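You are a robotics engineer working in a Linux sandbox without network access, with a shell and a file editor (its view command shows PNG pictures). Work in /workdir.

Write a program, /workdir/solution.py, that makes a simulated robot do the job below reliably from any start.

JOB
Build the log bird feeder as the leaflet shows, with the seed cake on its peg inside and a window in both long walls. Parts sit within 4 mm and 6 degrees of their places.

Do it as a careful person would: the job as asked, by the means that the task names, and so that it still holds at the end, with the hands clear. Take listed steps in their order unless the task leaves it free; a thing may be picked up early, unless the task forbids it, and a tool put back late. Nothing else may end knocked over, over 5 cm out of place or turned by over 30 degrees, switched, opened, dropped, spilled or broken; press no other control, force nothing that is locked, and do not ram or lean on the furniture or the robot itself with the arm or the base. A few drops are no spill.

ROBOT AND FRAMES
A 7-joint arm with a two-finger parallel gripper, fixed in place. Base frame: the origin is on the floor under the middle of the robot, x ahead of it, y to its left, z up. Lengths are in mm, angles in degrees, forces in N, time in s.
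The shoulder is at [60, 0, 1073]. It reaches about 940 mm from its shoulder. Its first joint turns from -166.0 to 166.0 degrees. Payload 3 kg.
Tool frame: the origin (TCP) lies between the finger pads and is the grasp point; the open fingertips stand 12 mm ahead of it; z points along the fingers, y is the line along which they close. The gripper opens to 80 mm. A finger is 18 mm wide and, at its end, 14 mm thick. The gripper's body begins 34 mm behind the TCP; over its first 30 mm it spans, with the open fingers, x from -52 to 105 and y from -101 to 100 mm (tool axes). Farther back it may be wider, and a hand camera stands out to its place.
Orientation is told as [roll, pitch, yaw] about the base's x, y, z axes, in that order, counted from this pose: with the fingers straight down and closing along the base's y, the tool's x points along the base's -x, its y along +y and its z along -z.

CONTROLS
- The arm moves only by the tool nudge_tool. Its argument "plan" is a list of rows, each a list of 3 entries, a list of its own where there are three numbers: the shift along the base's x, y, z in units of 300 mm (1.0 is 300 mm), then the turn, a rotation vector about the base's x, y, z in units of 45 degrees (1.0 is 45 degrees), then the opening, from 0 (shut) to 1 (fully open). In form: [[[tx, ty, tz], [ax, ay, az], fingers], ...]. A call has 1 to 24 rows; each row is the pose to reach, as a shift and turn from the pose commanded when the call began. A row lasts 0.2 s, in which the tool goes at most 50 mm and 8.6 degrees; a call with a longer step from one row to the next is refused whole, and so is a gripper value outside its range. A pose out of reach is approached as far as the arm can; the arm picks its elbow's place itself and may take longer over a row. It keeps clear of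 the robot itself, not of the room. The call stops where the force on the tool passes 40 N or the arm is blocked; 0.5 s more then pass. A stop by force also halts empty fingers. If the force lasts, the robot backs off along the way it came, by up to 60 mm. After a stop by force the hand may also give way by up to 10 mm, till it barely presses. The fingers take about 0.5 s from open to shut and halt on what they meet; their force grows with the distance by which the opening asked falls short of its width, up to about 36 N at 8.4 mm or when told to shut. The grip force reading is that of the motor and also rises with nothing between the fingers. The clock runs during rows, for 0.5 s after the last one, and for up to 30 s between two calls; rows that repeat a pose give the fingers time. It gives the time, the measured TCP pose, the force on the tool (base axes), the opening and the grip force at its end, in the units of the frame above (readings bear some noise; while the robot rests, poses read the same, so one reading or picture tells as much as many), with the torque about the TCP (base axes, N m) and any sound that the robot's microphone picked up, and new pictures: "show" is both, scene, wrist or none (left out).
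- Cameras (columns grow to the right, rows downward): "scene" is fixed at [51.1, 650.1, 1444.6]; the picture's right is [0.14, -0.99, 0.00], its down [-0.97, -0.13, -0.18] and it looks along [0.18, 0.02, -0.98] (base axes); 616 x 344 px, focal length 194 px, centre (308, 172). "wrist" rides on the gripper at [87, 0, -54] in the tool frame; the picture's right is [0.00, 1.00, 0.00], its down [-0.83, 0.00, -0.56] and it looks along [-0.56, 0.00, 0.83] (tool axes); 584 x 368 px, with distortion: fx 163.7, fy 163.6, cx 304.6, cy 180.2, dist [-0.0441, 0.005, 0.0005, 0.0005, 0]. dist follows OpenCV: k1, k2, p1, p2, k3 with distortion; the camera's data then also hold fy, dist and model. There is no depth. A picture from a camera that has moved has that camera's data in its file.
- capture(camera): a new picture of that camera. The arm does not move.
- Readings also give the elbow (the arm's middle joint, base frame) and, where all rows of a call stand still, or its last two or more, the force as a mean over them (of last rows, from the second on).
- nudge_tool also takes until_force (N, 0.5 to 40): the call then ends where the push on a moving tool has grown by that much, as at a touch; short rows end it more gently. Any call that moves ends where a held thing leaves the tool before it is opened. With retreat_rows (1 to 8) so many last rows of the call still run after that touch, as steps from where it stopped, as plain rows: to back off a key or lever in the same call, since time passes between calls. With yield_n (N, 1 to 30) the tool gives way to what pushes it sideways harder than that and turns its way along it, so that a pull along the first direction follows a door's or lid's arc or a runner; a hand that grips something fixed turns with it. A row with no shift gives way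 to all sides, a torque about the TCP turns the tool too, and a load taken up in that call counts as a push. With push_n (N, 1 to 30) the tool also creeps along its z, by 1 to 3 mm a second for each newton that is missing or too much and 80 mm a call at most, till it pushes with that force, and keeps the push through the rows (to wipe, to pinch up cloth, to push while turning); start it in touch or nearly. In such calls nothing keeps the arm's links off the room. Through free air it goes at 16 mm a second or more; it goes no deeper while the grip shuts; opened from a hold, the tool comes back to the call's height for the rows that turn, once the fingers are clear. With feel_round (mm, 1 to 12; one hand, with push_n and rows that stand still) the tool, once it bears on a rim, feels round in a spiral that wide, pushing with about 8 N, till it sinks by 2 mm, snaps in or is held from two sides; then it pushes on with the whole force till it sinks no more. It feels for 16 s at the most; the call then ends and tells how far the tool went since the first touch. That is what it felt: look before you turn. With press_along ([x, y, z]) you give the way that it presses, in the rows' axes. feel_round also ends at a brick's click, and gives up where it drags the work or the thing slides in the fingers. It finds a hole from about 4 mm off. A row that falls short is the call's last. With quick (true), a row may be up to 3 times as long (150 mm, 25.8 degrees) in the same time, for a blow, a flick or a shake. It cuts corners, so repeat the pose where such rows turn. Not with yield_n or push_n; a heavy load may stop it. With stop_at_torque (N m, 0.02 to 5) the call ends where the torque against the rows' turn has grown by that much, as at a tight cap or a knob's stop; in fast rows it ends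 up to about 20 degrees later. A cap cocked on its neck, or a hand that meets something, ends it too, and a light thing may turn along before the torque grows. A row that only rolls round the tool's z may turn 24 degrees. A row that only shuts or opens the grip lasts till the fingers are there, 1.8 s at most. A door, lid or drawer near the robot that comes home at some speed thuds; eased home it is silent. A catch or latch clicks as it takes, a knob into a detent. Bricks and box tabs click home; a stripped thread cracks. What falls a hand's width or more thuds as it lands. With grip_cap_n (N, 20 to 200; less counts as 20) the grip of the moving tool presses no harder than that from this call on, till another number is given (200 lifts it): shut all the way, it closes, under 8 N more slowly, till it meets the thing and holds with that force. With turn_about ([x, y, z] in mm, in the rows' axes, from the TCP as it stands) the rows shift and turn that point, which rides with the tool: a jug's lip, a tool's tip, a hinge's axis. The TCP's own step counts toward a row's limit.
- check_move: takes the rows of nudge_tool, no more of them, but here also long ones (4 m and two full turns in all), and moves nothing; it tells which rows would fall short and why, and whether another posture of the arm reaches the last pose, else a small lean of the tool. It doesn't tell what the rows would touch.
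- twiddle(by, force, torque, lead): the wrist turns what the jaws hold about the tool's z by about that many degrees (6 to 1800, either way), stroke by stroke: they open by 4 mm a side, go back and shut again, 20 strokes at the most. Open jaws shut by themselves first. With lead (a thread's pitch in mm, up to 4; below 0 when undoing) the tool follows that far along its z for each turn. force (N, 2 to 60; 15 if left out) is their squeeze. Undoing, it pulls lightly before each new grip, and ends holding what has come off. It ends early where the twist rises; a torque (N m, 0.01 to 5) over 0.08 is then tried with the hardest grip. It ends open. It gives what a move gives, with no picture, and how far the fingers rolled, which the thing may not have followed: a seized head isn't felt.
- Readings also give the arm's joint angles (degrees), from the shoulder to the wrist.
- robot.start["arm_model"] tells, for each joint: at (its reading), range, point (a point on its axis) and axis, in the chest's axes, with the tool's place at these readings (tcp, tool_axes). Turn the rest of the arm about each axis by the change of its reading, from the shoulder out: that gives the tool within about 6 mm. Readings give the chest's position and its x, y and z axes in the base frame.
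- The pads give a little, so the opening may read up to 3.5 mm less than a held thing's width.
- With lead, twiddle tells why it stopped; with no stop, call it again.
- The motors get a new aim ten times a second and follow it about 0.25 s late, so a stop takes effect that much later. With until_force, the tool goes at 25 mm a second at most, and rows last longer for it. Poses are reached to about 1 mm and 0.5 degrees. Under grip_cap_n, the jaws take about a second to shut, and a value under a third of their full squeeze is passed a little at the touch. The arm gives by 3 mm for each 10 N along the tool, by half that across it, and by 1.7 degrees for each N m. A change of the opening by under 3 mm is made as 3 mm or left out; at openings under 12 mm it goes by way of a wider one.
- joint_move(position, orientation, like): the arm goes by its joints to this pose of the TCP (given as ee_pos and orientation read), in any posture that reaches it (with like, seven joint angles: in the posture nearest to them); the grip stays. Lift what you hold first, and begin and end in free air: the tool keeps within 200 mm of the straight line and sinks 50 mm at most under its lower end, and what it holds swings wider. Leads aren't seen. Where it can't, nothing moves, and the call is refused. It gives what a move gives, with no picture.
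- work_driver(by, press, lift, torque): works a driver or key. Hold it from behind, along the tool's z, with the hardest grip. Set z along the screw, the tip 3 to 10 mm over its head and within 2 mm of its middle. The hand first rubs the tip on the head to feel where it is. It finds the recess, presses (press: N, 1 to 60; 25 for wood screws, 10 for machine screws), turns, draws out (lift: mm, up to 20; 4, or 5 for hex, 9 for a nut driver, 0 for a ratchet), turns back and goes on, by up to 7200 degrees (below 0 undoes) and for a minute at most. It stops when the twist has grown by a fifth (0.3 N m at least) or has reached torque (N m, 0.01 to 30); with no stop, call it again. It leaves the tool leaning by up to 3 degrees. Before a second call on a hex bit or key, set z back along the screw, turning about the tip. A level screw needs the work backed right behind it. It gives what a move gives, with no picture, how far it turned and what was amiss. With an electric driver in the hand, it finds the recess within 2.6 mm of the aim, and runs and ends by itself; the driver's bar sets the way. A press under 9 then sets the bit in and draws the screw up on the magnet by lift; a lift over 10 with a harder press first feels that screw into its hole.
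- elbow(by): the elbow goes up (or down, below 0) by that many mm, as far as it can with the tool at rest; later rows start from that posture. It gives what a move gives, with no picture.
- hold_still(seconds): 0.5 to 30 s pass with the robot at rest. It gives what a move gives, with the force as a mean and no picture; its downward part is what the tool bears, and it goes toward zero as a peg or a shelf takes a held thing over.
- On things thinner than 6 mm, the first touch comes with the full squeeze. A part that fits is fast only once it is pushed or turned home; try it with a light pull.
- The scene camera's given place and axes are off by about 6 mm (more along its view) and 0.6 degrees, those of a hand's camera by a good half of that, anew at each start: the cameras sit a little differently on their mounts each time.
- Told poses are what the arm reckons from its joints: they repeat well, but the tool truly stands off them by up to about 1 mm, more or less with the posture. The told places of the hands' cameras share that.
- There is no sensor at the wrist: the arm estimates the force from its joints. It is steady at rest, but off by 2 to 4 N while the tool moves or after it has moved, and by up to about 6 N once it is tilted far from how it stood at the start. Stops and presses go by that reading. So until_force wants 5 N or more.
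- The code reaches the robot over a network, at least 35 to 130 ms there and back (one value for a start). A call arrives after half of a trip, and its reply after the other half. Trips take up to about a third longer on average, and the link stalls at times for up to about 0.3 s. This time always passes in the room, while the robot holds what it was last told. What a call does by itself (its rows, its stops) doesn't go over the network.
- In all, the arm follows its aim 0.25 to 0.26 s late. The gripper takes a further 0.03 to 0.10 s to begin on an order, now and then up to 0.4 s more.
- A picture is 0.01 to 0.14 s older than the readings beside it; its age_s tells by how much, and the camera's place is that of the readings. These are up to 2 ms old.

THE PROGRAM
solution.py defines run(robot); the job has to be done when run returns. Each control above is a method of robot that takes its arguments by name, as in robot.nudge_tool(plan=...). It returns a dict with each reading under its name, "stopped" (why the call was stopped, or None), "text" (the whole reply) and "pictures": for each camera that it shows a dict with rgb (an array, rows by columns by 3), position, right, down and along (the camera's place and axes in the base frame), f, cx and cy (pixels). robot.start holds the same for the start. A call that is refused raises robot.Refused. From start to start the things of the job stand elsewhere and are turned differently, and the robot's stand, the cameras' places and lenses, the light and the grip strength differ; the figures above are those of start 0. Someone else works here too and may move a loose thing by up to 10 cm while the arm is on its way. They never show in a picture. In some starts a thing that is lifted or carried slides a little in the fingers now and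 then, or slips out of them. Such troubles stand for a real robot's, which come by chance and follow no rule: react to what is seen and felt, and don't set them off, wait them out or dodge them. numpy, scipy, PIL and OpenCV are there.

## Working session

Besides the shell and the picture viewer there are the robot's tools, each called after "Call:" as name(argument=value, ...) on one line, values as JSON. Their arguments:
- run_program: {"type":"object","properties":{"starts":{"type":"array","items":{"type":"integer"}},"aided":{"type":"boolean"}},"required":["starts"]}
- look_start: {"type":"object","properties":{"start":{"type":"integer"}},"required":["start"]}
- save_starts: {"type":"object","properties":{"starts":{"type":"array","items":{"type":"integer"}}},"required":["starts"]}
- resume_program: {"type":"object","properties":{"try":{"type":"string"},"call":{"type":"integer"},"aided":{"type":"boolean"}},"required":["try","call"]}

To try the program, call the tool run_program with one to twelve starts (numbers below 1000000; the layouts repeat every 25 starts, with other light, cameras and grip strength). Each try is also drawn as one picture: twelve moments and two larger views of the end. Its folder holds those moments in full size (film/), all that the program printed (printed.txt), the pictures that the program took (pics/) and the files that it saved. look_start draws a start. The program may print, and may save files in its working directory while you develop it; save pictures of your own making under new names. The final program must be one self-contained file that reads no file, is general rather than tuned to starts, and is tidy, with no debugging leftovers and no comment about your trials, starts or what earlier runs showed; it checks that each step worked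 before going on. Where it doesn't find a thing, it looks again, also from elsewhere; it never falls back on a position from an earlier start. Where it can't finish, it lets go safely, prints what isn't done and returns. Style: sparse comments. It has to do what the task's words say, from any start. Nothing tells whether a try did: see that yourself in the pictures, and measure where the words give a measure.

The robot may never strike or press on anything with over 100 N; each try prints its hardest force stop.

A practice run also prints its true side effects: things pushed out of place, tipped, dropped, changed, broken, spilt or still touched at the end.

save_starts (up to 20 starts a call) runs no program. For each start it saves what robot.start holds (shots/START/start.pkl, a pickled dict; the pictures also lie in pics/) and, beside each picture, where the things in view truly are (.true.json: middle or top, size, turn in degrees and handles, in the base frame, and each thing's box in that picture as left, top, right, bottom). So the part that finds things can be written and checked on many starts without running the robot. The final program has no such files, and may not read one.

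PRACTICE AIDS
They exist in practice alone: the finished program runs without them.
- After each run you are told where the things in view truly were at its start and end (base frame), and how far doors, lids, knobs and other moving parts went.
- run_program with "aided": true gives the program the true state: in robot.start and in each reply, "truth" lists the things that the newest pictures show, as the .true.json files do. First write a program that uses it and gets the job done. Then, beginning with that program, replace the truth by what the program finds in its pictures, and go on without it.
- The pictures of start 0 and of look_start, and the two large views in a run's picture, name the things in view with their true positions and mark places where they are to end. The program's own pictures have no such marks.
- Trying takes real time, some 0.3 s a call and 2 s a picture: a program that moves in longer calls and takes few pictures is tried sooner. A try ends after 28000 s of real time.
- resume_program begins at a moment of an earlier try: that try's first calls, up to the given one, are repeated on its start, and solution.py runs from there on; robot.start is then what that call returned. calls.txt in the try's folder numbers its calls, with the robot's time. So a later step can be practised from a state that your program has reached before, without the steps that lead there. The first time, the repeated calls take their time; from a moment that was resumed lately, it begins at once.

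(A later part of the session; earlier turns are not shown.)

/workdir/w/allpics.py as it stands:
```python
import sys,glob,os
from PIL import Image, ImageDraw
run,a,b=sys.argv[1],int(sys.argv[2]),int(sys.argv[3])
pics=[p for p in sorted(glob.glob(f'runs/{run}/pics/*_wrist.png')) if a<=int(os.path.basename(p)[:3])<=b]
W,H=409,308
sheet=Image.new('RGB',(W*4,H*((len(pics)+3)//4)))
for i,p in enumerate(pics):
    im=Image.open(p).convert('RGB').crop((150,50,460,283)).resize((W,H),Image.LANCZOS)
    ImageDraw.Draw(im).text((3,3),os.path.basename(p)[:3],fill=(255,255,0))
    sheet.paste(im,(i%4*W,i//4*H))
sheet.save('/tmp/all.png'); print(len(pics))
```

```bash
cd /workdir; cat src/e_build.py | sed -n 1,420p
```

```text
# ---------------------------------------------------------------- the job

FAMILIES = [["roof half"], ["cake"], ["ridge"], ["perch"], ["notch-up log", "notch-down log", "gable"], ["short log"]]
LOW, HIGH = np.array([-500, -700]), np.array([1100, 1100])
SWEEP = (-75, 110)  # farther round, the robot's body is in the arm's way
# How far a part may sink, tip, swivel and shift lengthwise in the fingers.
SLIDES = (sorted(itertools.product((0, 4, 9, 16, 23, 30), (0, 8, -8, 16, -16), [0], [0]), key=norm)
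          + [(0, 0, d * yaw, 0) for yaw in (7, 14, 21) for d in (1, -1)]
          + [(0, 0, 0, d * along) for along in range(10, 121, 10) for d in (1, -1)])
SOFT_GRIP = (56, 50.2, 47.0)  # openings that ease the fingers onto the cake, to about 2 N


class Stuck(Exception):
    pass


def upright(kinds):
    return [(kind, 0) for kind in kinds]


def any_way(kinds):
    """The kinds with the rolls that look different; at 30 and 60 degrees a part leans on something."""
    rolls = {"short log": (0, 45, 90), "notch-up log": (0, 45, 90), "notch-down log": (0, 45), "gable": (0, 30, 60, 90),
             "ridge": (0, 30, 60, 90, 180), "perch": (0, 30, 60, 90), "roof half": (0, -30, -60, -90), "cake": (0, 90)}
    return [(kind, roll) for kind in kinds for roll in rolls[kind]]


class Builder:
    def __init__(self, robot):
        self.arm = Arm(robot)
        self.scene = self.mat = self.site = self.confirmed = None
        self.carried = self.held = self.hold = self.origin = self.wanted = None
        self.stood = []

    # ---- getting about

    def route(self, goal):
        """A way over everything to a pose in free air."""
        arm, points = self.arm, hand_points(max(self.arm.opening, self.arm.width))[::2]
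        if self.carried:
            points = np.vstack([points, apply(self.held, self.carried.shape.skin[::4])])
        relief = self.scene.relief(self.scene.others(self.carried), (arm.aim[:3, 3] + goal[:3, 3]) / 2, extent=800, cell=4.0)
        options = []
        for pull in (0, 40, 100, 200):
            path = arc(arm.aim, goal, pull)
            clear = (path[:, 2, 3] - relief.room(path, points, 20)).max() + 38
            path[:, 2, 3] = np.linspace(max(arm.aim[2, 3], clear), max(goal[2, 3], clear), len(path))
            options.append((clear + pull / 4 + 100 * np.isinf(strain(path)).sum(), path))
        path = min(options, key=lambda option: option[0])[1]
        lift = [path[0]] * 2 if path[0, 2, 3] > arm.aim[2, 3] + 1 else []
        drop = [path[-1], goal] if path[-1, 2, 3] > goal[2, 3] + 1 else []
        return *lift, *path[1:], *drop

    def travel(self, goal):
        arm = self.arm
        if arm.move(*self.route(goal)):
            return True
        if arm.stopped:
            return False
        arm.straighten()
        return arm.move(*self.route(goal))

    def look_at(self, point, height, yaw=0, pitch=0):
        """A picture from about this height over the point, from further back or up where there is no room."""
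        radius, azimuth = norm((point - SHOULDER)[:2]), np.clip(heading(point - SHOULDER), *SWEEP)
        relief = self.scene.relief(self.scene.others(self.carried), point, extent=800, cell=4.0)
        for back in range(0, 400, 20):
            pose = from_polar(max(radius - back, 360), azimuth, self.scene.table, yaw, pitch) @ shift(-40, 0, -height)
            pose[2, 3] += max(20 - relief.room(pose[None], hand_points(80), 20)[0], 0)
            if strain(pose[None])[0] < 4:
                break
        self.arm.opening = self.arm.opening if self.carried else 80.0
        self.travel(pose)
        return self.arm.look()

    def swing(self, radius, azimuth):
        arm = self.arm
        for _ in range(2):
            if arm.move(*arc(moved(arm.aim, (OVERVIEW - arm.aim[2, 3]) * Z), from_polar(radius, azimuth, OVERVIEW))):
                return
            arm.straighten()
        raise Stuck("the arm could not look round")

    def sweep(self, radius, azimuths):
        views, now = [], polar(self.arm.aim)[1]
        for azimuth in sorted(azimuths, reverse=abs(now - max(azimuths)) < abs(now - min(azimuths))):
            self.swing(radius, azimuth)
            views.append(self.arm.look())
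        return views

    # ---- finding things

    def find_floor(self):
        """Looks over the table from above; returns the pictures."""
        views = []
        for radius, azimuths in ((400, range(-30, 91, 24)), (560, range(-75, 102, 22))):
            views += self.sweep(radius, azimuths)
            locate_camera(views)
            table, self.mat = find_table(views, LOW, HIGH)
            for floor in detect(upright(["floor"]), 1, views, LOW, HIGH, table, self.mat, least=0.15):
                facing = heading(floor.middle - SHOULDER)
                self.swing(400, facing + 9)
                self.arm.straighten()
                views += self.sweep(620, np.linspace(facing - 45, min(facing + 63, 104), 7))
                fixtures = find_leaflet(views, LOW, HIGH, table, self.mat, facing)
                self.scene = Scene(table, floor, fixtures, Ground(views, LOW, HIGH, table, self.mat, [floor] + fixtures))
                return views
        raise Stuck("the feeder's floor was not found")

    def measure_floor(self, far):
        """Fits the floor, the table's height and the camera's mount to close pictures, and returns these."""
        scene, guess = self.scene, self.arm.mount.copy()
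        for rise, least in ((0, 0.6), (-6, 0.56), (6, 0.52), (-3, 0.48), (3, 0.44)):
            centre, table, self.arm.mount[:] = scene.floor.middle, scene.table + rise, guess
            close = [self.look_at(centre, *how) for how in ((190, 0, 0), (130, -80, 0), (150, 0, -22), (120, 0, 18), (130, 100, 0))]
            for floor in detect(upright(["floor"]), 1, close[:1], centre[:2] - 250, centre[:2] + 250, table, self.mat, least=0.05):
                views = close + nearest_views(far, floor.middle, 3)
                table = calibrate([floor], views, table, (10, 10, 8, 6, 5, 4), 200)
                table = calibrate([floor], views, table, (5, 4, 3, 2, 2, 1.5, 1.5))
                scene.floor.pose = floor.pose
                if evidence([floor], close, [], self.mat) > least:
                    scene.table = table
                    return close
        raise Stuck("the feeder's floor could not be measured")

    def survey(self):
        views = self.find_floor()
        scene, close = self.scene, self.measure_floor(views)
        scene.fixtures = find_leaflet(views, LOW, HIGH, scene.table, self.mat, heading(scene.floor.middle - SHOULDER))
        views += close
        for kinds in FAMILIES:
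            seen = detect(upright(kinds), self.lacking(kinds) + 1, views, LOW, HIGH, scene.table, self.mat, scene.others(None), 0.2)
            scene.loose += filter(scene.ground.on_table, seen)
        for part in sorted(scene.loose, key=lambda p: heading(p.middle - SHOULDER)):
            if not any(norm(v.eye - part.middle) < 270 for v in nearest_views(views, part.middle, 1)):
                views.append(self.look_at(part.middle, 150))
        found = [identify(part, upright(kinds), views, scene.others(part), scene.table, self.mat)
                 for kinds in FAMILIES for part in scene.loose if part.kind in kinds]
        scene.loose = []
        self.adopt([part for part in found if part.score > FOUND])
        scene.table = calibrate(scene.others(None), views, scene.table, (2, 1.5, 1.5, 1.2))
        scene.ground = Ground(views, LOW, HIGH, scene.table, self.mat, scene.others(None) + scene.fixtures)
        self.site = scene.floor.middle
        if self.missing():
            self.search(scene.floor.middle)

    def lacking(self, kinds):
        """How many parts of these kinds are not accounted for."""
        pieces = set(map(piece, kinds))
        return sum(STOCK[name] for name in pieces) - sum(piece(p.kind) in pieces for p in self.scene.others(None))

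    def missing(self):
        """The families that are short of parts: the ways that these may lie, and their number."""
        return [(any_way(kind for kind in kinds if self.lacking([kind])), self.lacking(kinds)) for kinds in FAMILIES if self.lacking(kinds)]

    def adopt(self, parts):
        for part in distinct(parts, self.scene.others(None)):
            if self.lacking([part.kind]):
                self.scene.loose.append(part)
                self.scene.ground.explain(part)

    def spot_missing(self, views, around, spread, least, lifts=(0,)):
        scene = self.scene
        low, high = np.maximum(around[:2] - spread, LOW), np.minimum(around[:2] + spread, HIGH)
        found = [trace(part, views, scene.others(None), self.mat) for part in self.stood if self.lacking([part.kind])]
        step = min(self.unfinished(), default=0)
        if self.lacking([kind := STEPS[step][0]]):
            found += [fit_seat(kind, scene.floor.pose @ slot, views, scene.others(None), self.mat) for slot in scene.open_slots(step)]
        for family, count in self.missing():
            found += detect(family, count + 1, views, low, high, scene.table, self.mat, scene.others(None), least, lifts)
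        return [part for part in found if part.score > least and scene.ground.on_table(part)]

    def examine(self, around, heights):
        """Looks at a place from several sides, till what is missing has been found there."""
        scene, views = self.scene, []
        rise = max(p.middle[2] - scene.table for p in scene.house) / 2 if norm(around - scene.floor.middle) < 200 else 0
        for height, (yaw, pitch) in zip(heights, ((0, 0), (80, 0), (0, -22), (-60, 12))):
            views.append(self.look_at(around, height + rise, yaw, pitch))
            if scene.floor in self.review(views[-1], 280):
                self.find_house()
            if len(views) == 1:
                self.adopt(self.spot_missing(views, around, 260, SURE))
            if not self.missing():
                return True
        self.adopt(self.spot_missing(views, around, 260, LIKELY, (0, 25, 60, 95)))
        for family, _ in self.missing():
            self.adopt([p for p in rummage(family, views, scene.others(None), around, scene.table, self.mat) if p.score > LIKELY])
        return not self.missing()

    def search(self, around):
        """Looks for the parts that are not where they were thought to be: near a place first, then all over the table."""
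        around = np.append(around[:2], self.scene.table)
        if self.examine(around, (210, 200, 190, 220)):
            return
        facing = heading(self.scene.floor.middle - SHOULDER)
        views = self.sweep(560, np.linspace(facing - 50, min(facing + 70, 100), 7))
        for part in self.spot_missing(views, around, 2000, 0.15, (0, 25)):
            if self.lacking([part.kind]) and self.examine(part.middle, (150, 150, 170)):
                return

    def still_there(self, part, view):
        """Refits a loose part to the picture; False if it isn't there."""
        trial = refit(copy.copy(part), [view], self.scene.others(part), self.mat)
        there = trial.score > (FOUND / 2 if part.standing else FOUND)
        if there:
            part.pose, part.score = trial.pose, trial.score
        return there

    def review(self, view, radius):
        """Returns the things that should show well in this picture and don't; the loose ones among them are forgotten."""
        scene, gone = self.scene, []

        def shows(part, others):
            spots, distance = part.skin[::40], norm(part.middle - view.eye)
            return distance < min(radius, 2 * (view.eye[2] - scene.table)) and len(view.sees(spots, part.near(others))) > 0.7 * len(spots)

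        for part in scene.loose:
            if part is not self.carried and shows(part, scene.others(part)):
                colours = colour_share([part], [view], scene.others(part), self.mat)
                if colours * edge_share([part], [view], scene.others(part)) < FOUND and not self.still_there(part, view) and colours < 0.55:
                    gone.append(part)
        scene.loose = [p for p in scene.loose if p not in gone]
        if shows(scene.floor, scene.loose) and evidence(scene.house, [view], scene.loose, self.mat) < HOUSE and not self.track_house(view):
            gone.append(scene.floor)
        return gone

    def refit_house(self, moves, views, least=HOUSE):
        """Fits the house to the pictures, starting from each of the moves; False if it isn't there."""
        scene = self.scene
        score, house = fit_house(scene.house, [shift(z=scene.table - scene.floor.pose[2, 3]) @ m for m in moves], views, scene.loose, self.mat)
        if least / 2 < score < 0.35 or len(moves) > 1:
            nudges = [shift(d) for d in (0, 3, -3)] + [shift(y=d) for d in (3, -3)] + [turn(Z, d) for d in (3, -3)]
            score, house = fit_house(house, [house[0].pose @ n @ inv(house[0].pose) for n in nudges], views, scene.loose, self.mat)
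        for part, fitted in zip(scene.house, house) if score > least else ():
            part.pose = fitted.pose
        return score > least

    def track_house(self, view):
        """Refits the house, then its floor alone; less has to show past a roof half in the hand, or after a false alarm."""
        scene = self.scene
        hidden, confirmed = bool(self.carried) and self.carried.kind == "roof half", self.confirmed == len(scene.house)
        if not self.refit_house([np.eye(4)], [view], HOUSE * 0.7 ** hidden * 0.6 ** confirmed):
            return False
        fit([scene.floor], [view], scene.others(scene.floor), (2.5, 2, 1.5), (0.1, 0.1, 0.02, 1e-3, 1e-3, 0.05))
        return True

    def find_house(self):
        scene, centre = self.scene, self.scene.floor.middle
        for height in (250, 290, 210):
            views = [self.look_at(centre, height, yaw) for yaw in (0, 80)]
            if self.refit_house([move for view in views for move in house_moves(scene.house, view, scene.loose, self.mat, 2)], views):
                self.confirmed = len(scene.house) if norm(scene.floor.middle - centre) < 4 else None
                return scene.ground.explain(scene.floor)
        raise Stuck("the feeder is no longer where it stood, and was not found again")

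    def look_over(self, part):
        """A picture of a part of the house from above and outside."""
        scene = self.scene
        for _ in range(2):
            outward = np.copysign(42, part.pose[:2, 1] @ (part.middle - scene.floor.pose[:3, 3])[:2]) * part.pose[:3, 1]
            yaw = 45 + np.clip(wrap(heading(-outward) - heading(part.middle - SHOULDER) - 45), -115, 115)
            view = self.look_at(part.middle + outward, 130 + part.middle[2] - scene.table, yaw)
            if self.track_house(view):
                break
            self.find_house()
        return view

    def track_held(self, view):
        """Refits the carried part, which may have slid or been pressed square in the fingers; False if it has slid far."""
        part, tool, trials = self.carried, view.tool, []
        others, centre = part.near(self.scene.others(part)), apply(self.held, self.hold.tool[:3, 3])
        kind, slack = ("pinched cake", (0.3, 1, 1, 1, 1, 0.01)) if part.kind == "cake" else (part.kind, (4, 1, 4, 1, 4, 1))
        for sunk, pitch, yaw, along in SLIDES[:1] if part.kind == "cake" else SLIDES:
            trial = Part(kind, shift(z=-sunk) @ tool @ shift(*centre) @ turn((0, pitch, yaw)) @ shift(*-centre) @ self.held @ shift(along))
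            fit([trial], [view], others, (10, 7, 5), (0.02, *slack[1:]), tool[:3, :3])
            fit([trial], [view], others, (5, 4, 3, 2, 1.5), slack, tool[:3, :3])
            trial.score = evidence([trial], [view], others, self.mat)
            trials.append(trial)
            if max(p.score for p in trials) > max(0.68 - 0.05 * len(trials), FOUND + 0.12):
                break
        best = max(trials, key=lambda p: p.score + 0.04 * (p is trials[0]) - norm(p.middle - trials[0].middle) / 900)
        before, part.score = apply(tool @ self.held, best.shape.skin), best.score
        if not self.sure_of_hold():
            return True
        part.pose, self.held = best.pose, inv(tool) @ best.pose
        return norm(best.skin - before).max() < 8

    def slot_pose(self, step, slot, view):
        """Where the slot is, going by the parts that it rests on."""
        scene, supports = self.scene, self.scene.supports(step)
        if not supports:
            return scene.floor.pose @ slot
        for part in supports:
            fit([part], [view], scene.others(part), (2, 1.5, 1.2), (0.15, 0.15, 0.02, 1e-3, 0.02, 0.1), part.pose[:3, :3])
        nominal = np.array([apply(p.slot, X * apply(inv(p.slot), slot[:3, 3])[0]) for p in supports])
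        actual = np.array([apply(p.pose @ inv(p.slot), point) for p, point in zip(supports, nominal)])
        yaw = heading(actual[1] - actual[0]) - heading(nominal[1] - nominal[0])
        return shift(*actual.mean(0)) @ turn(Z, yaw) @ shift(*-nominal.mean(0)) @ slot

    def supported(self, step, view):
        """False if the picture belies a part that this step rests on."""
        scene = self.scene
        shown = [p for p in scene.supports(step) if len(visible_edges(p, view, scene.others(p))) > 120]
        return self.confirmed == len(scene.house) or all(evidence([p], [view], scene.others(p), self.mat) > HOUSE / 2 for p in shown)

    # ---- handling

    def pick(self, grasp):
        """Takes the part up; False if it has to be planned anew."""
        arm, scene, part = self.arm, self.scene, grasp.part
        arm.opening, planned = grasp.opening, part.pose @ grasp.tool
        if not self.travel(moved(planned, 55 * Z)):
            return self.back_off(planned, part.middle)
        view = arm.look()
        if not self.still_there(part, view):
            scene.loose.remove(part)
        gone = self.review(view, 230) if part in scene.loose else [part]
        if gone:
            return self.back_off(planned, gone[0].middle)
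        goal = part.pose @ grasp.tool
        if rows_between(planned, goal, 12) > 0.5:
            return False
        if not (arm.move(moved(goal, 40 * Z)) and arm.move(goal, pace=5, until_force=10)):
            return self.back_off(planned, part.middle)
        for opening in SOFT_GRIP if part.kind == "cake" else [0]:
            arm.grip(opening)
        if not self.gripped(grasp, 0.3 * abs(polar(goal)[5]) + 3 * part.propped):
            arm.grip(grasp.opening)
            return self.back_off(planned, part.middle)
        if part.kind == "cake":
            arm.opening = min(arm.opening, arm.width + 1)
            spin = turn(Z, heading(grasp.tool[:, 1]))
            part.pose, grasp = part.pose @ spin, grasp._replace(tool=inv(spin) @ grasp.tool)
        self.carried, self.hold, self.origin = part, grasp, arm.pose
        self.held = turn(X, grasp.roll) @ inv(arm.pose) @ part.pose
        self.held[1, 3] -= apply(self.held, grasp.tool[:3, 3])[1]
        arm.rise(30, pace=12)
        return self.holding() and self.leave_edge()

    def leave_edge(self):
        """Takes the held part in from the table's edge before it is lifted higher; False if it was lost."""
        arm, scene = self.arm, self.scene
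        if scene.ground.exposure(self.carried.middle) < 20:
            return True
        step = scene.way_in(self.carried, arm.aim, arm.width)
        arm.move(moved(arm.aim, step * Z), moved(arm.aim, step), pace=30)
        return self.holding()

    def push(self, plan):
        """Pushes a part along with the shut fingers."""
        arm, part, planned = self.arm, plan.part, plan.part.pose @ plan.tool
        if not self.expect(part, self.look_at(part.middle, 150)) or rows_between(planned, part.pose @ plan.tool, 12) > 0.5:
            return
        arm.opening, start, slack = 0, part.pose @ plan.tool, 5 * plan.slide / norm(plan.slide)
        if not (self.travel(moved(start, 40 * Z)) and arm.move(start, pace=5, until_force=10)):
            return self.back_off(planned, part.middle)
        arm.move(moved(start, plan.slide + slack), pace=5, until_force=12)
        arm.move(moved(arm.aim, -slack), moved(arm.aim, 60 * Z - slack), pace=12)
        self.scene.failed.append(planned)
        part.pose = pushed(part, start[:3, 3], plan.slide) @ part.pose
        self.expect(part, self.look_at(part.middle, 150))

    def draw_back(self):
        """Draws the house back to where it stood at first."""
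        arm, scene, grasp = self.arm, self.scene, self.scene.handle()
        if grasp.tool is None:
            raise Stuck("the feeder stands where the hand has no room")
        arm.opening, start, planned = grasp.opening, grasp.part.pose @ grasp.tool, scene.floor.pose
        there = self.travel(moved(start, 55 * Z)) and self.track_house(arm.look()) and rows_between(planned, scene.floor.pose, 5) < 0.4
        if there and arm.move(start, pace=5, until_force=10):
            arm.grip(0)
            if self.gripped(grasp, 0):
                arm.move(moved(start, (self.site - scene.floor.middle) * (1, 1, 0)), pace=5, until_force=15)
            arm.grip(grasp.opening)
            for part in scene.house:
                part.pose = moved(part.pose, gap(start, arm.pose)[0] * (1, 1, 0))
        scene.failed.append(start)
        arm.rise(50)
        self.find_house()
        self.inspect()

    def back_off(self, pose, around):
        """After a failed approach: notes the pose, gets clear and looks at what lies around."""
        self.scene.failed.append(pose)
        self.arm.rise(50)
        self.search(around)
        return False

    def gripped(self, grasp, slack):
        if grasp.part.kind == "cake":
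            return self.arm.width > SOFT_GRIP[-1] - 3 and self.arm.squeeze < 6
        return abs(self.arm.width - grasp.width + 0.7) < 2.5 + slack and self.arm.width > 3

    def holding(self):
        """Whether the part is still in the fingers; if not, it is looked for."""
        arm, part = self.arm, self.carried
        part.pose = arm.pose @ self.held
        if part.kind == "cake":
            if arm.squeeze > 0.8 or colour_share([part], [arm.look()], [], self.mat) > 0.6:
                return True
        elif self.gripped(self.hold, 6):
            return True
        self.carried = None
        self.scene.loose.remove(part)
        arm.rise(40)
        self.search(part.middle)
        return False

    def carry(self, pose, height):
        """Brings the held part to this height over a pose; False if it didn't get there, or not as it was held."""
        arrived = self.travel(moved(pose @ inv(self.held), height * Z))
        if self.holding() and not arrived:
            self.scene.failed.append(pose @ inv(self.held))
            self.arm.rise(30)
        return arrived and self.carried is not None and self.track_held(self.arm.look())

    def sure_of_hold(self):
        return not self.carried.propped if self.carried.kind == "cake" else self.carried.score > 0.8 * FOUND
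```

```bash
cd /workdir; sed -n 420,800p src/e_build.py; python3 w/allpics.py 069_start613 270 345
```

```text
        return not self.carried.propped if self.carried.kind == "cake" else self.carried.score > 0.8 * FOUND

    def firm(self):
        """Whether the hold is known, and deep enough to build with."""
        return self.sure_of_hold() and bearing(self.carried.shape, inv(self.held) @ shift(z=-1.5), self.hold.width) > 0

    def let_go(self, aside=0):
        arm, part = self.arm, self.carried
        part.pose, self.carried = arm.pose @ self.held, None
        arm.grip(self.hold.width + 4)
        clear = arm.aim @ shift(z=-30)
        arm.move(clear, moved(clear, 20 * Z + aside), pace=12)

    def set_aside(self, step):
        arm, part = self.arm, self.carried
        self.track_held(arm.look())
        spot = self.scene.free_spot(part, self.held, round(self.hold.width + 4), step)
        if spot is None:
            raise Stuck(f"there is no room to put the {part.kind} down")
        if not self.carry(spot.release, 38):
            return
        if self.sure_of_hold():
            arm.move(moved(spot.release @ inv(self.held), 8 * Z), pace=15)
        arm.move(moved(spot.release @ inv(self.held), (-1.5 if part.kind == "cake" else -4) * Z), pace=2, until_force=7)
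        if self.holding():
            self.let_go()
            part.pose, part.propped = spot.pose, False
            self.stood = [copy.copy(part)] if part.standing else self.stood
            self.expect(part, arm.look())

    def expect(self, part, view):
        """Whether a part lies where it should; if not, it is looked for."""
        if self.still_there(part, view):
            return True
        self.scene.loose.remove(part)
        self.search(part.middle)
        return False

    def insert(self, seat, build):
        """Lowers the held part into its seat; where it catches, slides it in widening rings. Returns how high it stays."""
        arm, spot = self.arm, (0, 0, 0)

        def at(height, x, y, yaw):
            return moved(seat @ shift(x, y) @ turn(Z, yaw), height * Z) @ inv(self.held)

        def height():
            return (inv(seat) @ arm.pose @ self.held)[2, 3] / seat[2, 2]

        for _ in range(4):
            arm.move(at(-2, *spot), pace=2, until_force=8)
            level = height()
            if level < build.play:
                break
            for radius in (0.7, 1.3, 1.9, 2.5)[:3 if level < build.play + 1.2 else 4]:
                wiggle = 1 if level < 0.7 * build.depth else 0.2 * radius
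                ring = [(radius * np.cos(a), radius * np.sin(a), wiggle * np.sin(2 * a + 0.8))
                        for a in np.linspace(0, 2 * np.pi, int(6 + 4 * radius))]
                arm.run([at(level - 1.4, *point) for point in ring])
                if height() < level - 0.8:
                    spot = ring[-1]
                    break
            else:
                break
        return height()

    def build_in(self, step, slot, variant):
        arm, scene, part, build = self.arm, self.scene, self.carried, BUILD[self.carried.kind]
        seat = scene.floor.pose @ slot @ variant
        # A roof half hides the house from the camera, unless the hand stands back.
        back = -70 * seat[:3, 0] * np.sign(self.held[0, 0]) * (part.kind == "roof half")
        if not (self.carry(moved(seat, back), build.depth + 38) and self.firm()):
            return
        for allowance in (0.5, 1.0, 1.5):
            free = arm.move(moved(seat @ inv(self.held), back + (build.depth + 14) * Z), pace=15, until_force=10)
            if not self.holding():
                return
            view = arm.look()
            if not (self.track_held(view) and self.firm()):
                return scene.failed.append(seat @ inv(self.held))
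            clear = free and self.track_house(view)
            seat = self.slot_pose(step, slot, view) @ variant if clear else seat
            above = moved(seat @ inv(self.held), (build.depth + 14) * Z)
            if not (clear and self.supported(step, view) and arm.move(above, pace=15, until_force=10)):
                scene.failed.append(seat @ inv(self.held))
                if self.holding():
                    self.set_aside(step)
                self.find_house()
                return self.inspect()
            arm.move(moved(above, -11 * Z), pace=6, until_force=10)
            if self.insert(seat, build) < build.play + allowance:
                break
            arm.move(above, pace=6)
        else:
            return scene.failed.append(seat @ inv(self.held))
        square = scene.floor.pose @ slot @ variant @ inv(self.held)
        square[2, 3] = arm.pose[2, 3] + 0.3
        arm.move(square, pace=1.5)
        self.let_go(back)
        view = arm.look()
        self.track_house(view)
        part.step, part.slot = step, slot if part.kind == "roof half" else slot @ variant
        scene.loose.remove(part)
        scene.house.append(part)
        self.check_seat(part, view)
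        if abs(arm.joints[2]) > 25:
            arm.straighten()

    def check_seat(self, part, view):
        """Measures how a part of the house sits, if in doubt from a second side; out of its place, it counts as loose again."""
        scene = self.scene
        for again in (False, True):
            views = [view, self.look_over(part)] if again else [view]
            seat = self.slot_pose(part.step, part.slot, views[-1])
            best = fit_seat(part.kind, seat, views, scene.others(part), self.mat)
            step, rotvec = gap(seat, best.pose)
            part.score = best.score
            if best.score > FOUND and norm(best.skin - apply(seat, part.shape.skin)).max() < 3.6:
                part.pose = moved(seat, step * (1, 1, 0), rotvec * Z)
                return
        scene.house.remove(part)
        part.pose, part.propped = best.pose, True
        if best.score > FOUND:
            scene.loose.append(part)
        else:
            self.search(part.middle)

    def supply(self, kind):
        """The loose parts for a step; a window log that lies otherwise counts as one of this kind, turned over."""
        parts = [p for p in self.scene.loose if piece(p.kind) == piece(kind)]
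        for part, side in itertools.product(parts, (1, -1)):
            if part.doubtful:
                view = self.look_at(part.middle + side * 130 * part.pose[:3, 1] * (1, 1, 0), 130)
                tell_window(part, [view], self.scene.others(part), self.mat)
        others = sum(p.kind != kind and p.pose[2, 2] > 0.7 for p in parts + self.scene.house if piece(p.kind) == piece(kind))
        for part in parts:
            if part.kind != kind and (part.pose[2, 2] <= 0.7 or others > 2 and not any(p.kind == kind for p in parts)):
                part.kind, part.pose = kind, part.pose @ shift(z=24) @ turn(X, 180)
        return [p for p in parts if p.kind == kind]

    def choose(self, step, slots):
        """The next grasp, and the step that it serves; None if its part is only to be moved out of the way."""
        scene, kind = self.scene, STEPS[step][0]
        if not self.supply(kind):
            self.search(scene.floor.middle)
        parts = self.supply(kind)
        if not parts:
            raise Stuck(f"no {kind} was found")
        parts = list(filter(scene.on_house, parts)) or parts
        grasps = [scene.grasp(p, scene.others(p), slots) for p in parts]
        if all(g.tool is None for g in grasps):
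            grasps = [scene.next_grasp(p, slots) for p in parts]
        if all(g.tool is None for g in grasps):
            grasps = [scene.push(p) for p in parts]
        grasp = min(grasps, key=lambda g: g.cost + norm(g.part.middle - scene.floor.middle) / 80 - 100 * g.part.propped)
        if grasp.tool is None:
            raise Stuck(f"the hand can't get at a {kind}")
        urgent = scene.endangered(step, grasp.part)
        rescue = scene.next_grasp(urgent) if urgent else None
        if rescue and rescue.tool is not None:
            return rescue, None
        return grasp, step if grasp.part.kind == kind else None

    def work_on(self, step):
        """Builds one part in, or moves one so that this becomes possible."""
        slots = self.scene.open_slots(step)
        if not self.carried:
            if norm(self.scene.floor.middle - self.site) > 12 and self.scene.cramped(step):
                return self.draw_back()
            grasp, self.wanted = self.choose(step, slots)
            if not (self.pick if grasp.slide is None else self.push)(grasp):
                return
        seat = self.scene.seat_for(self.carried, self.held, slots) if self.wanted == step and self.firm() else None
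        if seat:
            self.build_in(step, *seat)
        else:
            self.set_aside(step)

    def inspect(self):
        """Checks that the outermost parts of the house are in their places, and that no lost part lies on it."""
        checked = []
        while parts := [p for p in self.scene.outermost() if p not in checked]:
            checked.append(parts[0])
            self.check_seat(parts[0], self.look_over(parts[0]))
        if self.missing():
            self.search(self.scene.floor.middle)

    def unfinished(self):
        """The steps with open slots, and how many."""
        counts = [len(self.scene.open_slots(step) if self.scene else slots) for step, (_, slots, _) in enumerate(STEPS)]
        return {step: count for step, count in enumerate(counts) if count}

    def build(self):
        for _ in range(70):
            self.work_on(min(self.unfinished()))
            if not self.unfinished():
                self.inspect()
            if not self.unfinished():
                return
        raise Stuck("a part would not go in")

    def withdraw(self):
        """Takes the hand clear; a part that it still holds goes back to where it was picked up."""
        if self.carried:
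            self.travel(moved(self.origin, 20 * Z))
            self.arm.move(moved(self.origin, -4 * Z), pace=2, until_force=7)
            self.let_go()
        self.arm.rise(max(OVERVIEW - self.arm.aim[2, 3], 0))


def run(robot):
    builder = Builder(robot)
    try:
        builder.survey()
        builder.build()
        print("The bird feeder is built.")
    except Exception as reason:
        left = [f"{count} x {STEPS[step][0]}" for step, count in builder.unfinished().items()]
        print(f"Stopped: {reason}. Not built in: {', '.join(left) or 'nothing'}.")
    builder.withdraw()
16
```

View /tmp/all.png

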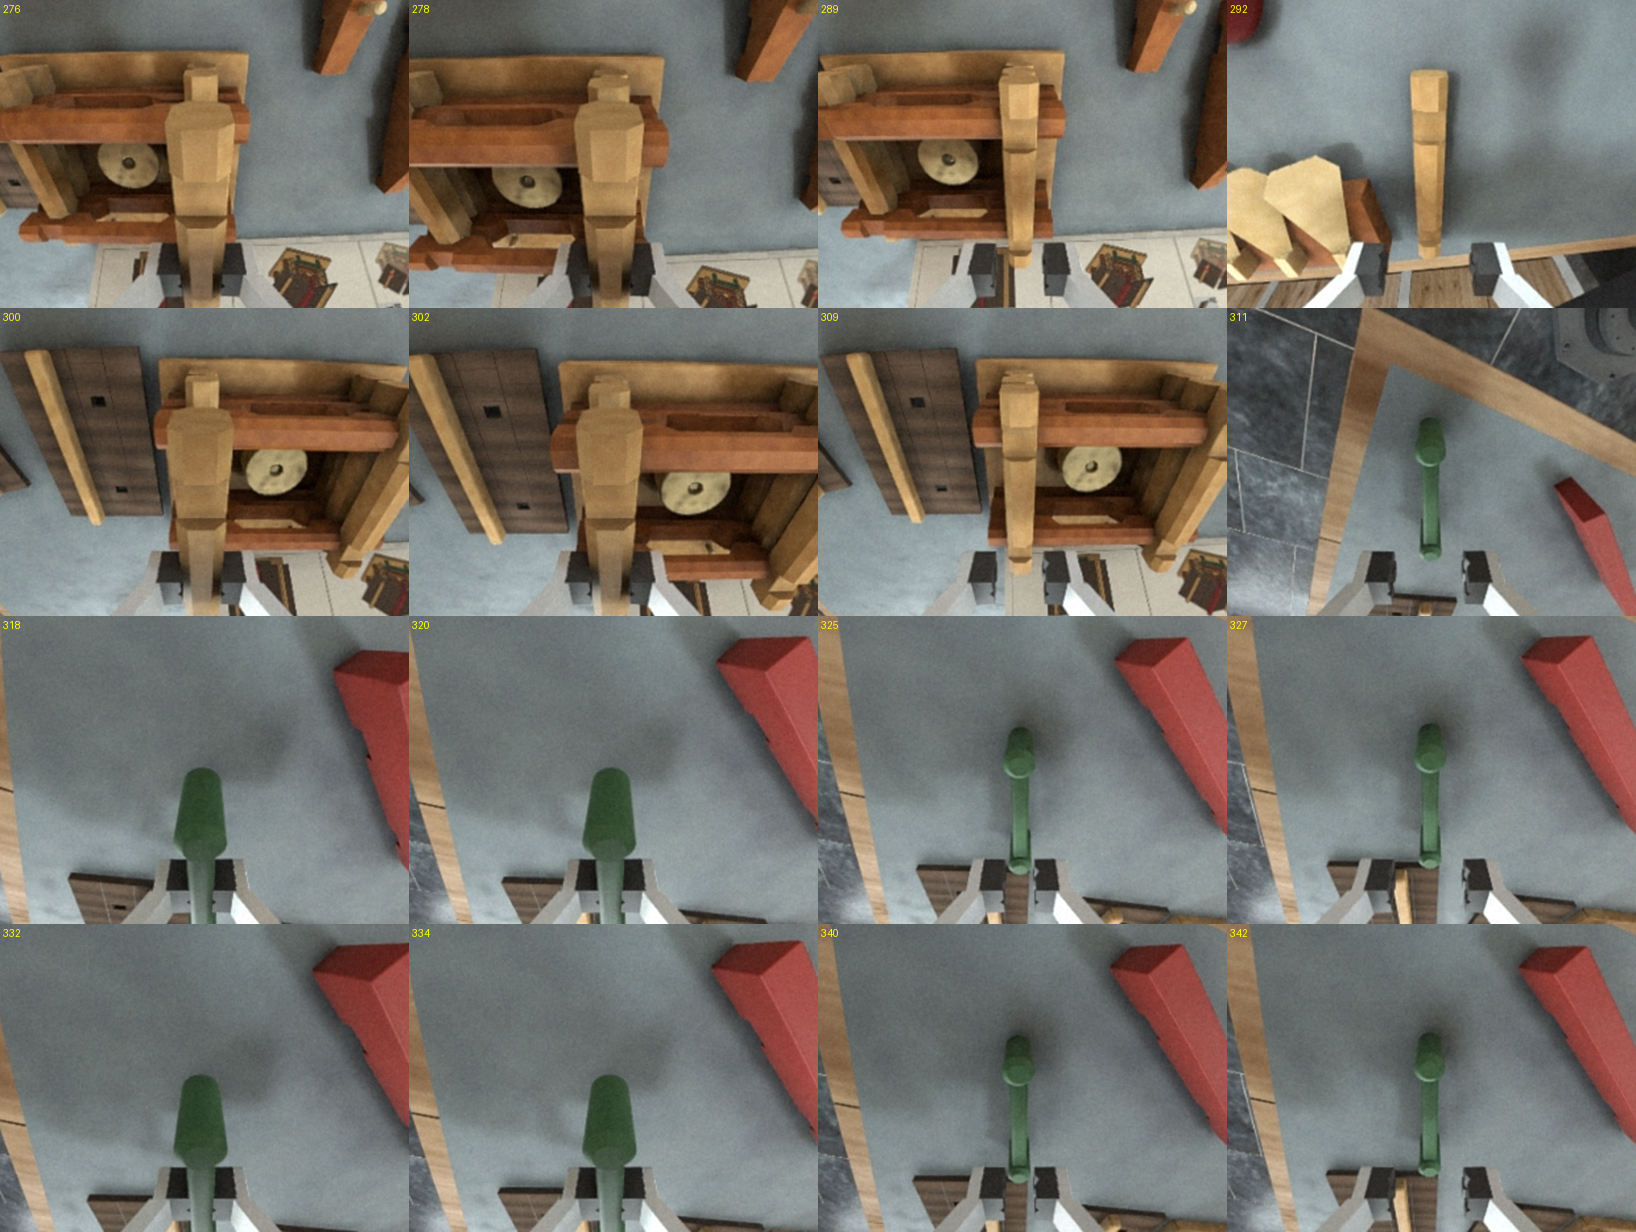

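```bash
cd /workdir; sed -n '/^class Scene/,$p' src/c_plan.py; cat w/dev.py | head -150
```

```text
class Scene:
    """What is known of the table: the house so far (its floor first), the loose parts and what else is in the way."""

    def __init__(self, table, floor, fixtures, ground):
        self.table, self.house, self.fixtures, self.ground = table, [floor], fixtures, ground
        self.loose, self.failed = [], []

    @property
    def floor(self):
        return self.house[0]

    def relief(self, parts, centre, **size):
        return Relief([p.skin for p in parts + self.fixtures] + [self.ground.clutter], self.table, centre, **size)

    def others(self, part):
        return [p for p in self.house + self.loose if p is not part]

    def planned(self, first, last):
        return [Part(kind, self.floor.pose @ slot) for kind, slots, _ in STEPS[first:last] for slot in slots]

    def open_slots(self, step):
        return [slot for slot in STEPS[step][1] if not any(p.step == step and norm(p.slot[:3, 3] - slot[:3, 3]) < 1 for p in self.house)]

    def supports(self, step):
        return [p for p in self.house[1:] if p.step == STEPS[step][2]]

    def on_house(self, part):
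        return (self.floor.shape.distance(apply(inv(self.floor.pose), part.skin[::10]) * (1, 1, 0) + 7 * Z) < -4).any()

    def outermost(self):
        top = max((p.step for p in self.house[1:] if p.kind != "perch"), default=None)
        return [p for p in self.house[1:] if p.step == top or p.kind == "perch"]

    def doubt(self, poses):
        """A cost for tool poses like those that the hand has failed at."""
        alike = [(norm(poses[:, :3, 3] - pose[:3, 3]) < 20) & ((poses[:, :3, :3] * pose[:3, :3]).sum((1, 2)) > 2.992) for pose in self.failed]
        return 6.0 * np.sum(alike, axis=0) ** 2

    def seat_costs(self, site, kind, slots, tools, margin):
        """The cost of building with each grasp, by slot and variant."""
        cost = lambda poses: site.crowding(poses, BUILD[kind].width + 3, margin) + self.doubt(poses)
        return np.array([[price + cost(self.floor.pose @ slot @ variant @ tools) for variant, price in variants(kind)] for slot in slots])

    def grasp(self, part, obstacles, slots=()):
        """The best grasp of the part; it costs dearly if the part has to be put down on its way into a slot."""
        costs, poses, rolls, widths, openings, detours = grips(part.kind)
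        around, itself = self.relief(obstacles, part.middle), Relief([part.skin], self.table, part.middle, 200)
        site = self.relief(obstacles, self.floor.middle) if slots else None
        costs = costs + SET_ASIDE * detours ** 2 + 1e3 * np.isinf(strain(part.pose @ poses)) + self.doubt(part.pose @ poses)
        order = np.argsort(costs, kind="stable")
        best = Grasp(np.inf, part)
        for chunk in np.array_split(order, len(order) // 60 + 1):
            if costs[chunk[0]] >= min(best.cost, 1e3):
                break
            for opening, roll in set(zip(openings[chunk], rolls[chunk])):
                chosen = chunk[(openings[chunk] == opening) & (rolls[chunk] == roll)]
                chosen = chosen[itself.room(part.pose @ poses[chosen], hand_points(opening), 0) > 0]
                total = costs[chosen] + around.crowding(part.pose @ poses[chosen], opening)
                if site:
                    fit_for = np.nonzero((detours[chosen] == 0) & (total < best.cost))[0]
                    holds = poses[chosen[fit_for]] @ turn(X, -roll)
                    total[fit_for] += self.seat_costs(site, part.kind, slots, holds, 1).min((0, 1)).clip(max=SET_ASIDE)
                if len(total) and total.min() < best.cost:
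                    best = Grasp(total.min(), part, poses[chosen[total.argmin()]], roll, widths[chosen[total.argmin()]], opening)
        for wider in (8, 8) if best.tool is not None else ():
            if min(relief.room(part.pose @ best.tool[None], hand_points(best.opening + wider), 3)[0] for relief in (around, itself)) > 1:
                best = best._replace(opening=best.opening + wider)
        return best

    def seat_for(self, part, held, slots):
        """The slot and the variant that suit this hold; None if there is no such."""
        tool = inv(held)
        if abs(tool[0, 3]) > 0.66 * BUILD[part.kind].span + 8 or tool[2, 2] > -0.88 or abs(tool[2, 1]) > 0.1:
            return None
        costs = self.seat_costs(self.relief(self.others(part), self.floor.middle), part.kind, slots, tool[None], 0)[..., 0]
        slot, variant = np.unravel_index(costs.argmin(), costs.shape)
        return (slots[slot], variants(part.kind)[variant][0]) if costs.min() < SET_ASIDE else None

    def next_grasp(self, part, slots=(), avoid=()):
        """A grasp of the part or, if it is hemmed in, of a loose part that has to go first."""
        direct = self.grasp(part, self.others(part), slots)
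        if direct.tool is not None or len(avoid) > 1:
            return direct
        neighbours = [p for p in part.near(self.loose) if p not in avoid]
        groups = [[p] for p in neighbours] + [list(pair) for pair in itertools.combinations(neighbours, 2)]
        if np.isfinite(self.grasp(part, self.house).cost):
            for group in sorted(groups, key=lambda g: sum(norm(p.middle - part.middle) for p in g))[:12]:
                if np.isfinite(self.grasp(part, [p for p in self.others(part) if p not in group]).cost):
                    first = self.next_grasp(group[0], (), avoid + (part,))
                    if first.tool is not None:
                        return first._replace(cost=first.cost + 2 * SET_ASIDE)
        return direct

    def push(self, part):
        """Where to set the shut fingers beside a part that can't be grasped, and the slide that takes it to where it can."""
        others, best, half = self.others(part), Grasp(np.inf, part), part.shape.high[0]
        around, itself = self.relief(others, part.middle), Relief([part.skin], self.table, part.middle, 200)
        centre = shift(*part.middle[:2], self.table) @ turn(Z, heading(part.pose[:, 0]))
        lying = centre @ resting(part.kind) if part.propped else part.pose
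        for angle, x in [(0, 0), (180, 0), *itertools.product((90, -90, 60, 120, -60, -120), half * np.array([0, 0.5, -0.5, 0.85, -0.85]))]:
            way, hands = (centre @ turn(Z, angle))[:3, 0], centre @ shift(x) @ pushing_hands()
            poses = np.array([shift(*-back * way) @ hands for back in range(int(half) + 30, -20, -4)])
            first_touch = np.argmin([itself.room(row, hand_points(0)[::4], 3) > 0 for row in poses], axis=0)
            starts = poses[first_touch - 1, np.arange(len(hands))][first_touch > 0]
            starts = starts[itself.room(starts, hand_points(0), 2) > 0]
            costs = around.crowding(starts, 0) + self.doubt(starts) + 20 * (1 + starts[:, 2, 2]) + abs(x) / 20 + 4 * (angle % 90 > 0)
            starts, costs = starts[np.argsort(costs)[:40]], np.sort(costs)[:40]
            for length in range(30, 61 if x else 181, 30):
                motion = pushed(part, apply(centre, x * X), length * way)
                costs = np.maximum(costs, around.crowding(shift(*length * way) @ starts, 0))
                if (costs.min(initial=np.inf) >= best.cost or around.room(motion[None], part.skin[::20] + 3 * Z, 0)[0] < 0
                        or not self.ground.holds(apply(motion, part.middle + 20 * np.array([X, -X, Y, -Y])))):
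                    break
                total = costs.min() + length / 15 + self.grasp(Part(part.kind, motion @ lying), others).cost
                if total < best.cost:
                    best = Grasp(total, part, inv(part.pose) @ starts[costs.argmin()], opening=0, slide=length * way)
        return best

    def cramped(self, first):
        """Whether the hand has no room at a slot of this step or a later one, even with the loose parts gone."""
        for step, (kind, slots, _) in enumerate(STEPS[first:], first):
            _, tools, rolls, _, _, detours = grips(kind)
            site = self.relief([self.floor] + self.planned(0, step), self.floor.middle)
            if self.seat_costs(site, kind, slots, tools[(detours == 0) & (rolls == 0)][:300], 1).min((1, 2)).max() > 10:
                return True
        return False

    def handle(self):
        """The best grasp of a sill or a wall's part, to draw the house along by."""
        sills = [Part("notch-down log", self.floor.pose @ place) for place in lengthwise(4)]
        walls = [p for p in self.house[1:] if p.kind.endswith(("log", "gable"))]
        return min((self.grasp(p, self.others(p)) for p in sills + walls), key=lambda grasp: grasp.cost)

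    def endangered(self, step, spared):
        """A loose part that the hand could hardly get at once this step is built."""
        coming = self.planned(step, step + 1)
        for part in self.floor.near(self.loose, 60):
            if part is not spared:
                later = [p for p in part.near(self.loose) if turn_of(p.kind, step) >= turn_of(part.kind, step) and p is not spared]
                if self.grasp(part, self.house + coming + later).cost > self.grasp(part, self.house + later).cost + 8:
                    return part
        return None

    def way_in(self, part, tool, opening):
        """A low shift that takes a held part in from the table's edge, if possible to where there is bare mat around it."""
        steps, outline = grid((-150, -150), (151, 151), 0, 30).reshape(-1, 3), part.skin[::8]
        ways = np.array([[shift(*share * step) for step in steps] for share in np.linspace(0, 1, 8)])
        relief = self.relief(self.others(part), part.middle, extent=500, cell=4.0)
        points = np.vstack([apply(tool, hand_points(opening)[::4]), outline])
        lifts = np.max([20 - relief.room(poses, points, 16) for poses in ways], axis=0).clip(0)
        costs = self.ground.exposure(part.middle + steps) + 1.5 * lifts + norm(steps) / 6 - relief.room(ways[-1], outline, 48) / 2
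        best = np.argmin(costs + strain(ways[-1] @ tool))
        return steps[best] + lifts[best] * Z

    def free_spot(self, part, held, opening, step):
        """A Rest on the bare mat, as upright as the hold allows, where the part can be picked up well when its turn comes."""
        centre, rest = self.floor.middle, best_rest(part.kind, inv(held), opening)
        if rest.pose is None:
            return None
        now = self.relief(self.others(part), centre, extent=800, cell=4.0)
        later = self.relief(self.others(part) + self.planned(step, turn_of(part.kind, step, last=True) + 1), centre, extent=800, cell=4.0)
        points = self.ground.mosaic.points[::2, ::2][self.ground.mat[::2, ::2]]
        points = points[abs(norm(points[:, :2] - SHOULDER[:2]) - 560) < 200]
        places = np.tile([turn(Z, yaw) for yaw in range(0, 360, 15)], (len(points), 1, 1))
        places[:, :3, 3] = np.repeat(points, 24, axis=0)
        tool, hand = rest.release @ inv(held), part.pose @ inv(held)
        costs = norm(places[:, :2, 3] - part.pose[:2, 3]) / 60 + abs(twist(places @ tool) - twist(hand)) / 90
        costs += strain(places @ tool) + self.doubt(places @ tool) + np.maximum(300 - norm(places[:, :2, 3] - centre[:2]), 0) / 30
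        costs += self.ground.exposure(places[:, :2, 3]) / 25
        outline = apply(rest.pose, part.shape.skin[::len(part.shape.skin) // 60]) * (1, 1, 0) + Z
        _, tools, _, _, openings, detours = grips(part.kind)
        tools = rest.pose @ tools
        usual = np.nonzero((detours <= rest.regrasps) & (tools[:, 2, 2] < -UPRIGHT))[0]
        itself = Relief([apply(rest.pose, part.shape.skin)], 0, np.zeros(3), 250)
        usual = list(itertools.islice((k for k in usual if itself.room(tools[None, k], hand_points(openings[k]), 0)[0] > 0.3), 4))
        for margin in (32, 24, 12):
            for chunk in np.array_split(places[np.argsort(costs)[:np.isfinite(costs).sum()]], 200):
                chunk = chunk[self.ground.holds(outline @ chunk[:, :3, :3].transpose(0, 2, 1) + chunk[:, None, :3, 3])]
                chunk = chunk[later.room(chunk, outline, margin) > 0]
                chunk = chunk[now.room(chunk @ tool, hand_points(opening + 4), 8) > 0]
                easy = [(strain(chunk @ tools[k]) < 2) & (later.room(chunk @ tools[k], hand_points(openings[k] + 4), 12) > 1.4) for k in usual]
                for place in chunk[np.any(easy, axis=0)]:
                    return rest._replace(pose=place @ rest.pose, release=place @ rest.release)
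        return None


def turn_of(kind, step, last=False):
    """The next step, or the last, that takes a part of this kind."""
    return ([k for k in range(step, len(STEPS)) if STEPS[k][0] == kind] or [step])[-last]


# ======== development harness (not part of the final program)
import sys, types, pickle, time, glob, os, traceback
np.set_printoptions(precision=2, suppress=True, linewidth=220)
_m = types.ModuleType("sol"); _m.__dict__.update(globals()); sys.modules["sol"] = _m
for _c in list(globals().values()):
    if isinstance(_c, type) and _c.__module__ == __name__: _c.__module__ = "sol"
_log = open("log.txt", "w"); _S = types.SimpleNamespace(calls=0, pics=0, t=0, b=None, rec=[], t0=time.time(), tag="", replies=[])
OPT = dict(w.split("=") for w in open("/workdir/dev.txt").read().split()); START = os.getcwd().split("start")[-1]
def L(*a): print("%4d %4.0f %4.0f" % (_S.calls, _S.t, time.time() - _S.t0), *a, file=_log, flush=True)
def V6(a, b): d = inv(a) @ b; return np.concatenate(gap(np.eye(4), d))
def GD(t):
    r = Rotation.from_matrix((t @ DOWN)[:3, :3]).as_euler("xyz", degrees=True)
    return "at %s dir %s close %s" % (t[:3, 3].round(), t[:3, 2], t[:3, 1])
def strip(o): return {**o, "pictures": {c: {**p, "rgb": None} for c, p in o.get("pictures", {}).items()}}
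class Proxy:
    def __init__(s, r): s.r = r; s.start = r.start; s.Refused = r.Refused
    def __getattr__(s, n):
        f = getattr(s.r, n)
        def g(**k):
            o = f(**k); _S.calls += 1; _S.t = o.get("t", _S.t)
            if n == "capture": _S.pics += 1
            if o.get("stopped") and "as much as was asked" not in o["stopped"]: L("STOP", o["stopped"], o["ee_pos"], o["wrist_force"], o["width"])
            for key in o:
                if "sound" in key or "hear" in key: L("SOUND", o[key])
            if n != "capture": _S.last = o
            _S.replies.append((n, k, strip(o)))
            return o
        return g
def _wrap(cls, name, before=None, after=None):
    f = getattr(cls, name)
    def g(s, *a, **k):
        c = before(s, *a, **k) if before else None
        r = f(s, *a, **k)
        if after: after(s, c, r, *a, **k)
        return r
    setattr(cls, name, g)
def _rec(tag, b, view, part=None):
    _S.rec.append(dict(tag=tag, pic=view.n, tool=view.tool, width=view.w, mount=view.mount.copy(), mat=b.mat, table=b.scene.table,
                       parts=[(p.kind, p.pose.copy(), "me" if p is part else "house" if p in b.scene.house else "loose") for p in b.scene.others(None)]))
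def _look(s, c, v): v.n, v.w = _S.pics, s.width
_wrap(Arm, "look", None, _look)
def _checkpoint(b, step):
    st = dict(scene=b.scene, mat=b.mat, site=b.site, arm={k: v for k, v in b.arm.__dict__.items() if k != "robot"}, step=step, calls=_S.calls, t=_S.t)
    pickle.dump(st, open(f"cp_{step}.pkl", "wb")); pickle.dump(_S.rec, open("rec.pkl", "wb")); L("=== STEP", step, STEPS[step][0] if step < len(STEPS) else "end")
exec(open("/workdir/w/hooks.py").read())
_run = run
def run(robot):
    robot = Proxy(robot); _S.t = robot.start["t"]
    try:
        if robot.start["t"] > 1:
            folder, step = open("/workdir/resume.txt").read().split()
            st = pickle.load(open(f"/workdir/runs/{folder}/cp_{step}.pkl", "rb"))
            def survey(b):
                b.scene, b.mat = st["scene"], st["mat"]; b.arm.__dict__.update(st["arm"]); _S.calls = st["calls"]
                b.site = st["site"] if "site" in st else pickle.load(open(f"/workdir/runs/{folder}/cp_0.pkl", "rb"))["scene"].floor.middle
            Builder.survey = survey
        elif "skip" in OPT:
            st = pickle.load(open(sorted(f for r in OPT["skip"].split(",") for f in glob.glob(f"/workdir/runs/{r}_start{START}/cp_0.pkl"))[-1], "rb"))
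            def survey(b):
                b.scene, b.mat, b.arm.mount = st["scene"], st["mat"], st["arm"]["mount"]; b.site = b.scene.floor.middle
                b.swing(450, heading(b.scene.floor.middle - SHOULDER)); b.arm.straighten(); b.arm.look()
            Builder.survey = survey
        Part.propped = Part.doubtful = False
        if "until" in OPT:
            left = Builder.unfinished
            Builder.unfinished = lambda b: {k: n for k, n in left(b).items() if k <= int(OPT["until"])}
        if "exp" in OPT: exec(open("/workdir/w/" + OPT["exp"]).read(), globals())
        _run(robot)
    except Exception:
        L(traceback.format_exc()); raise
    finally:
        pickle.dump((strip(robot.start), _S.replies), open("replies.pkl", "wb")); pickle.dump(_S.rec, open("rec.pkl", "wb")); L("END pics", _S.pics)
        print("real %.0f s, %d pictures" % (time.time() - _S.t0, _S.pics))
```

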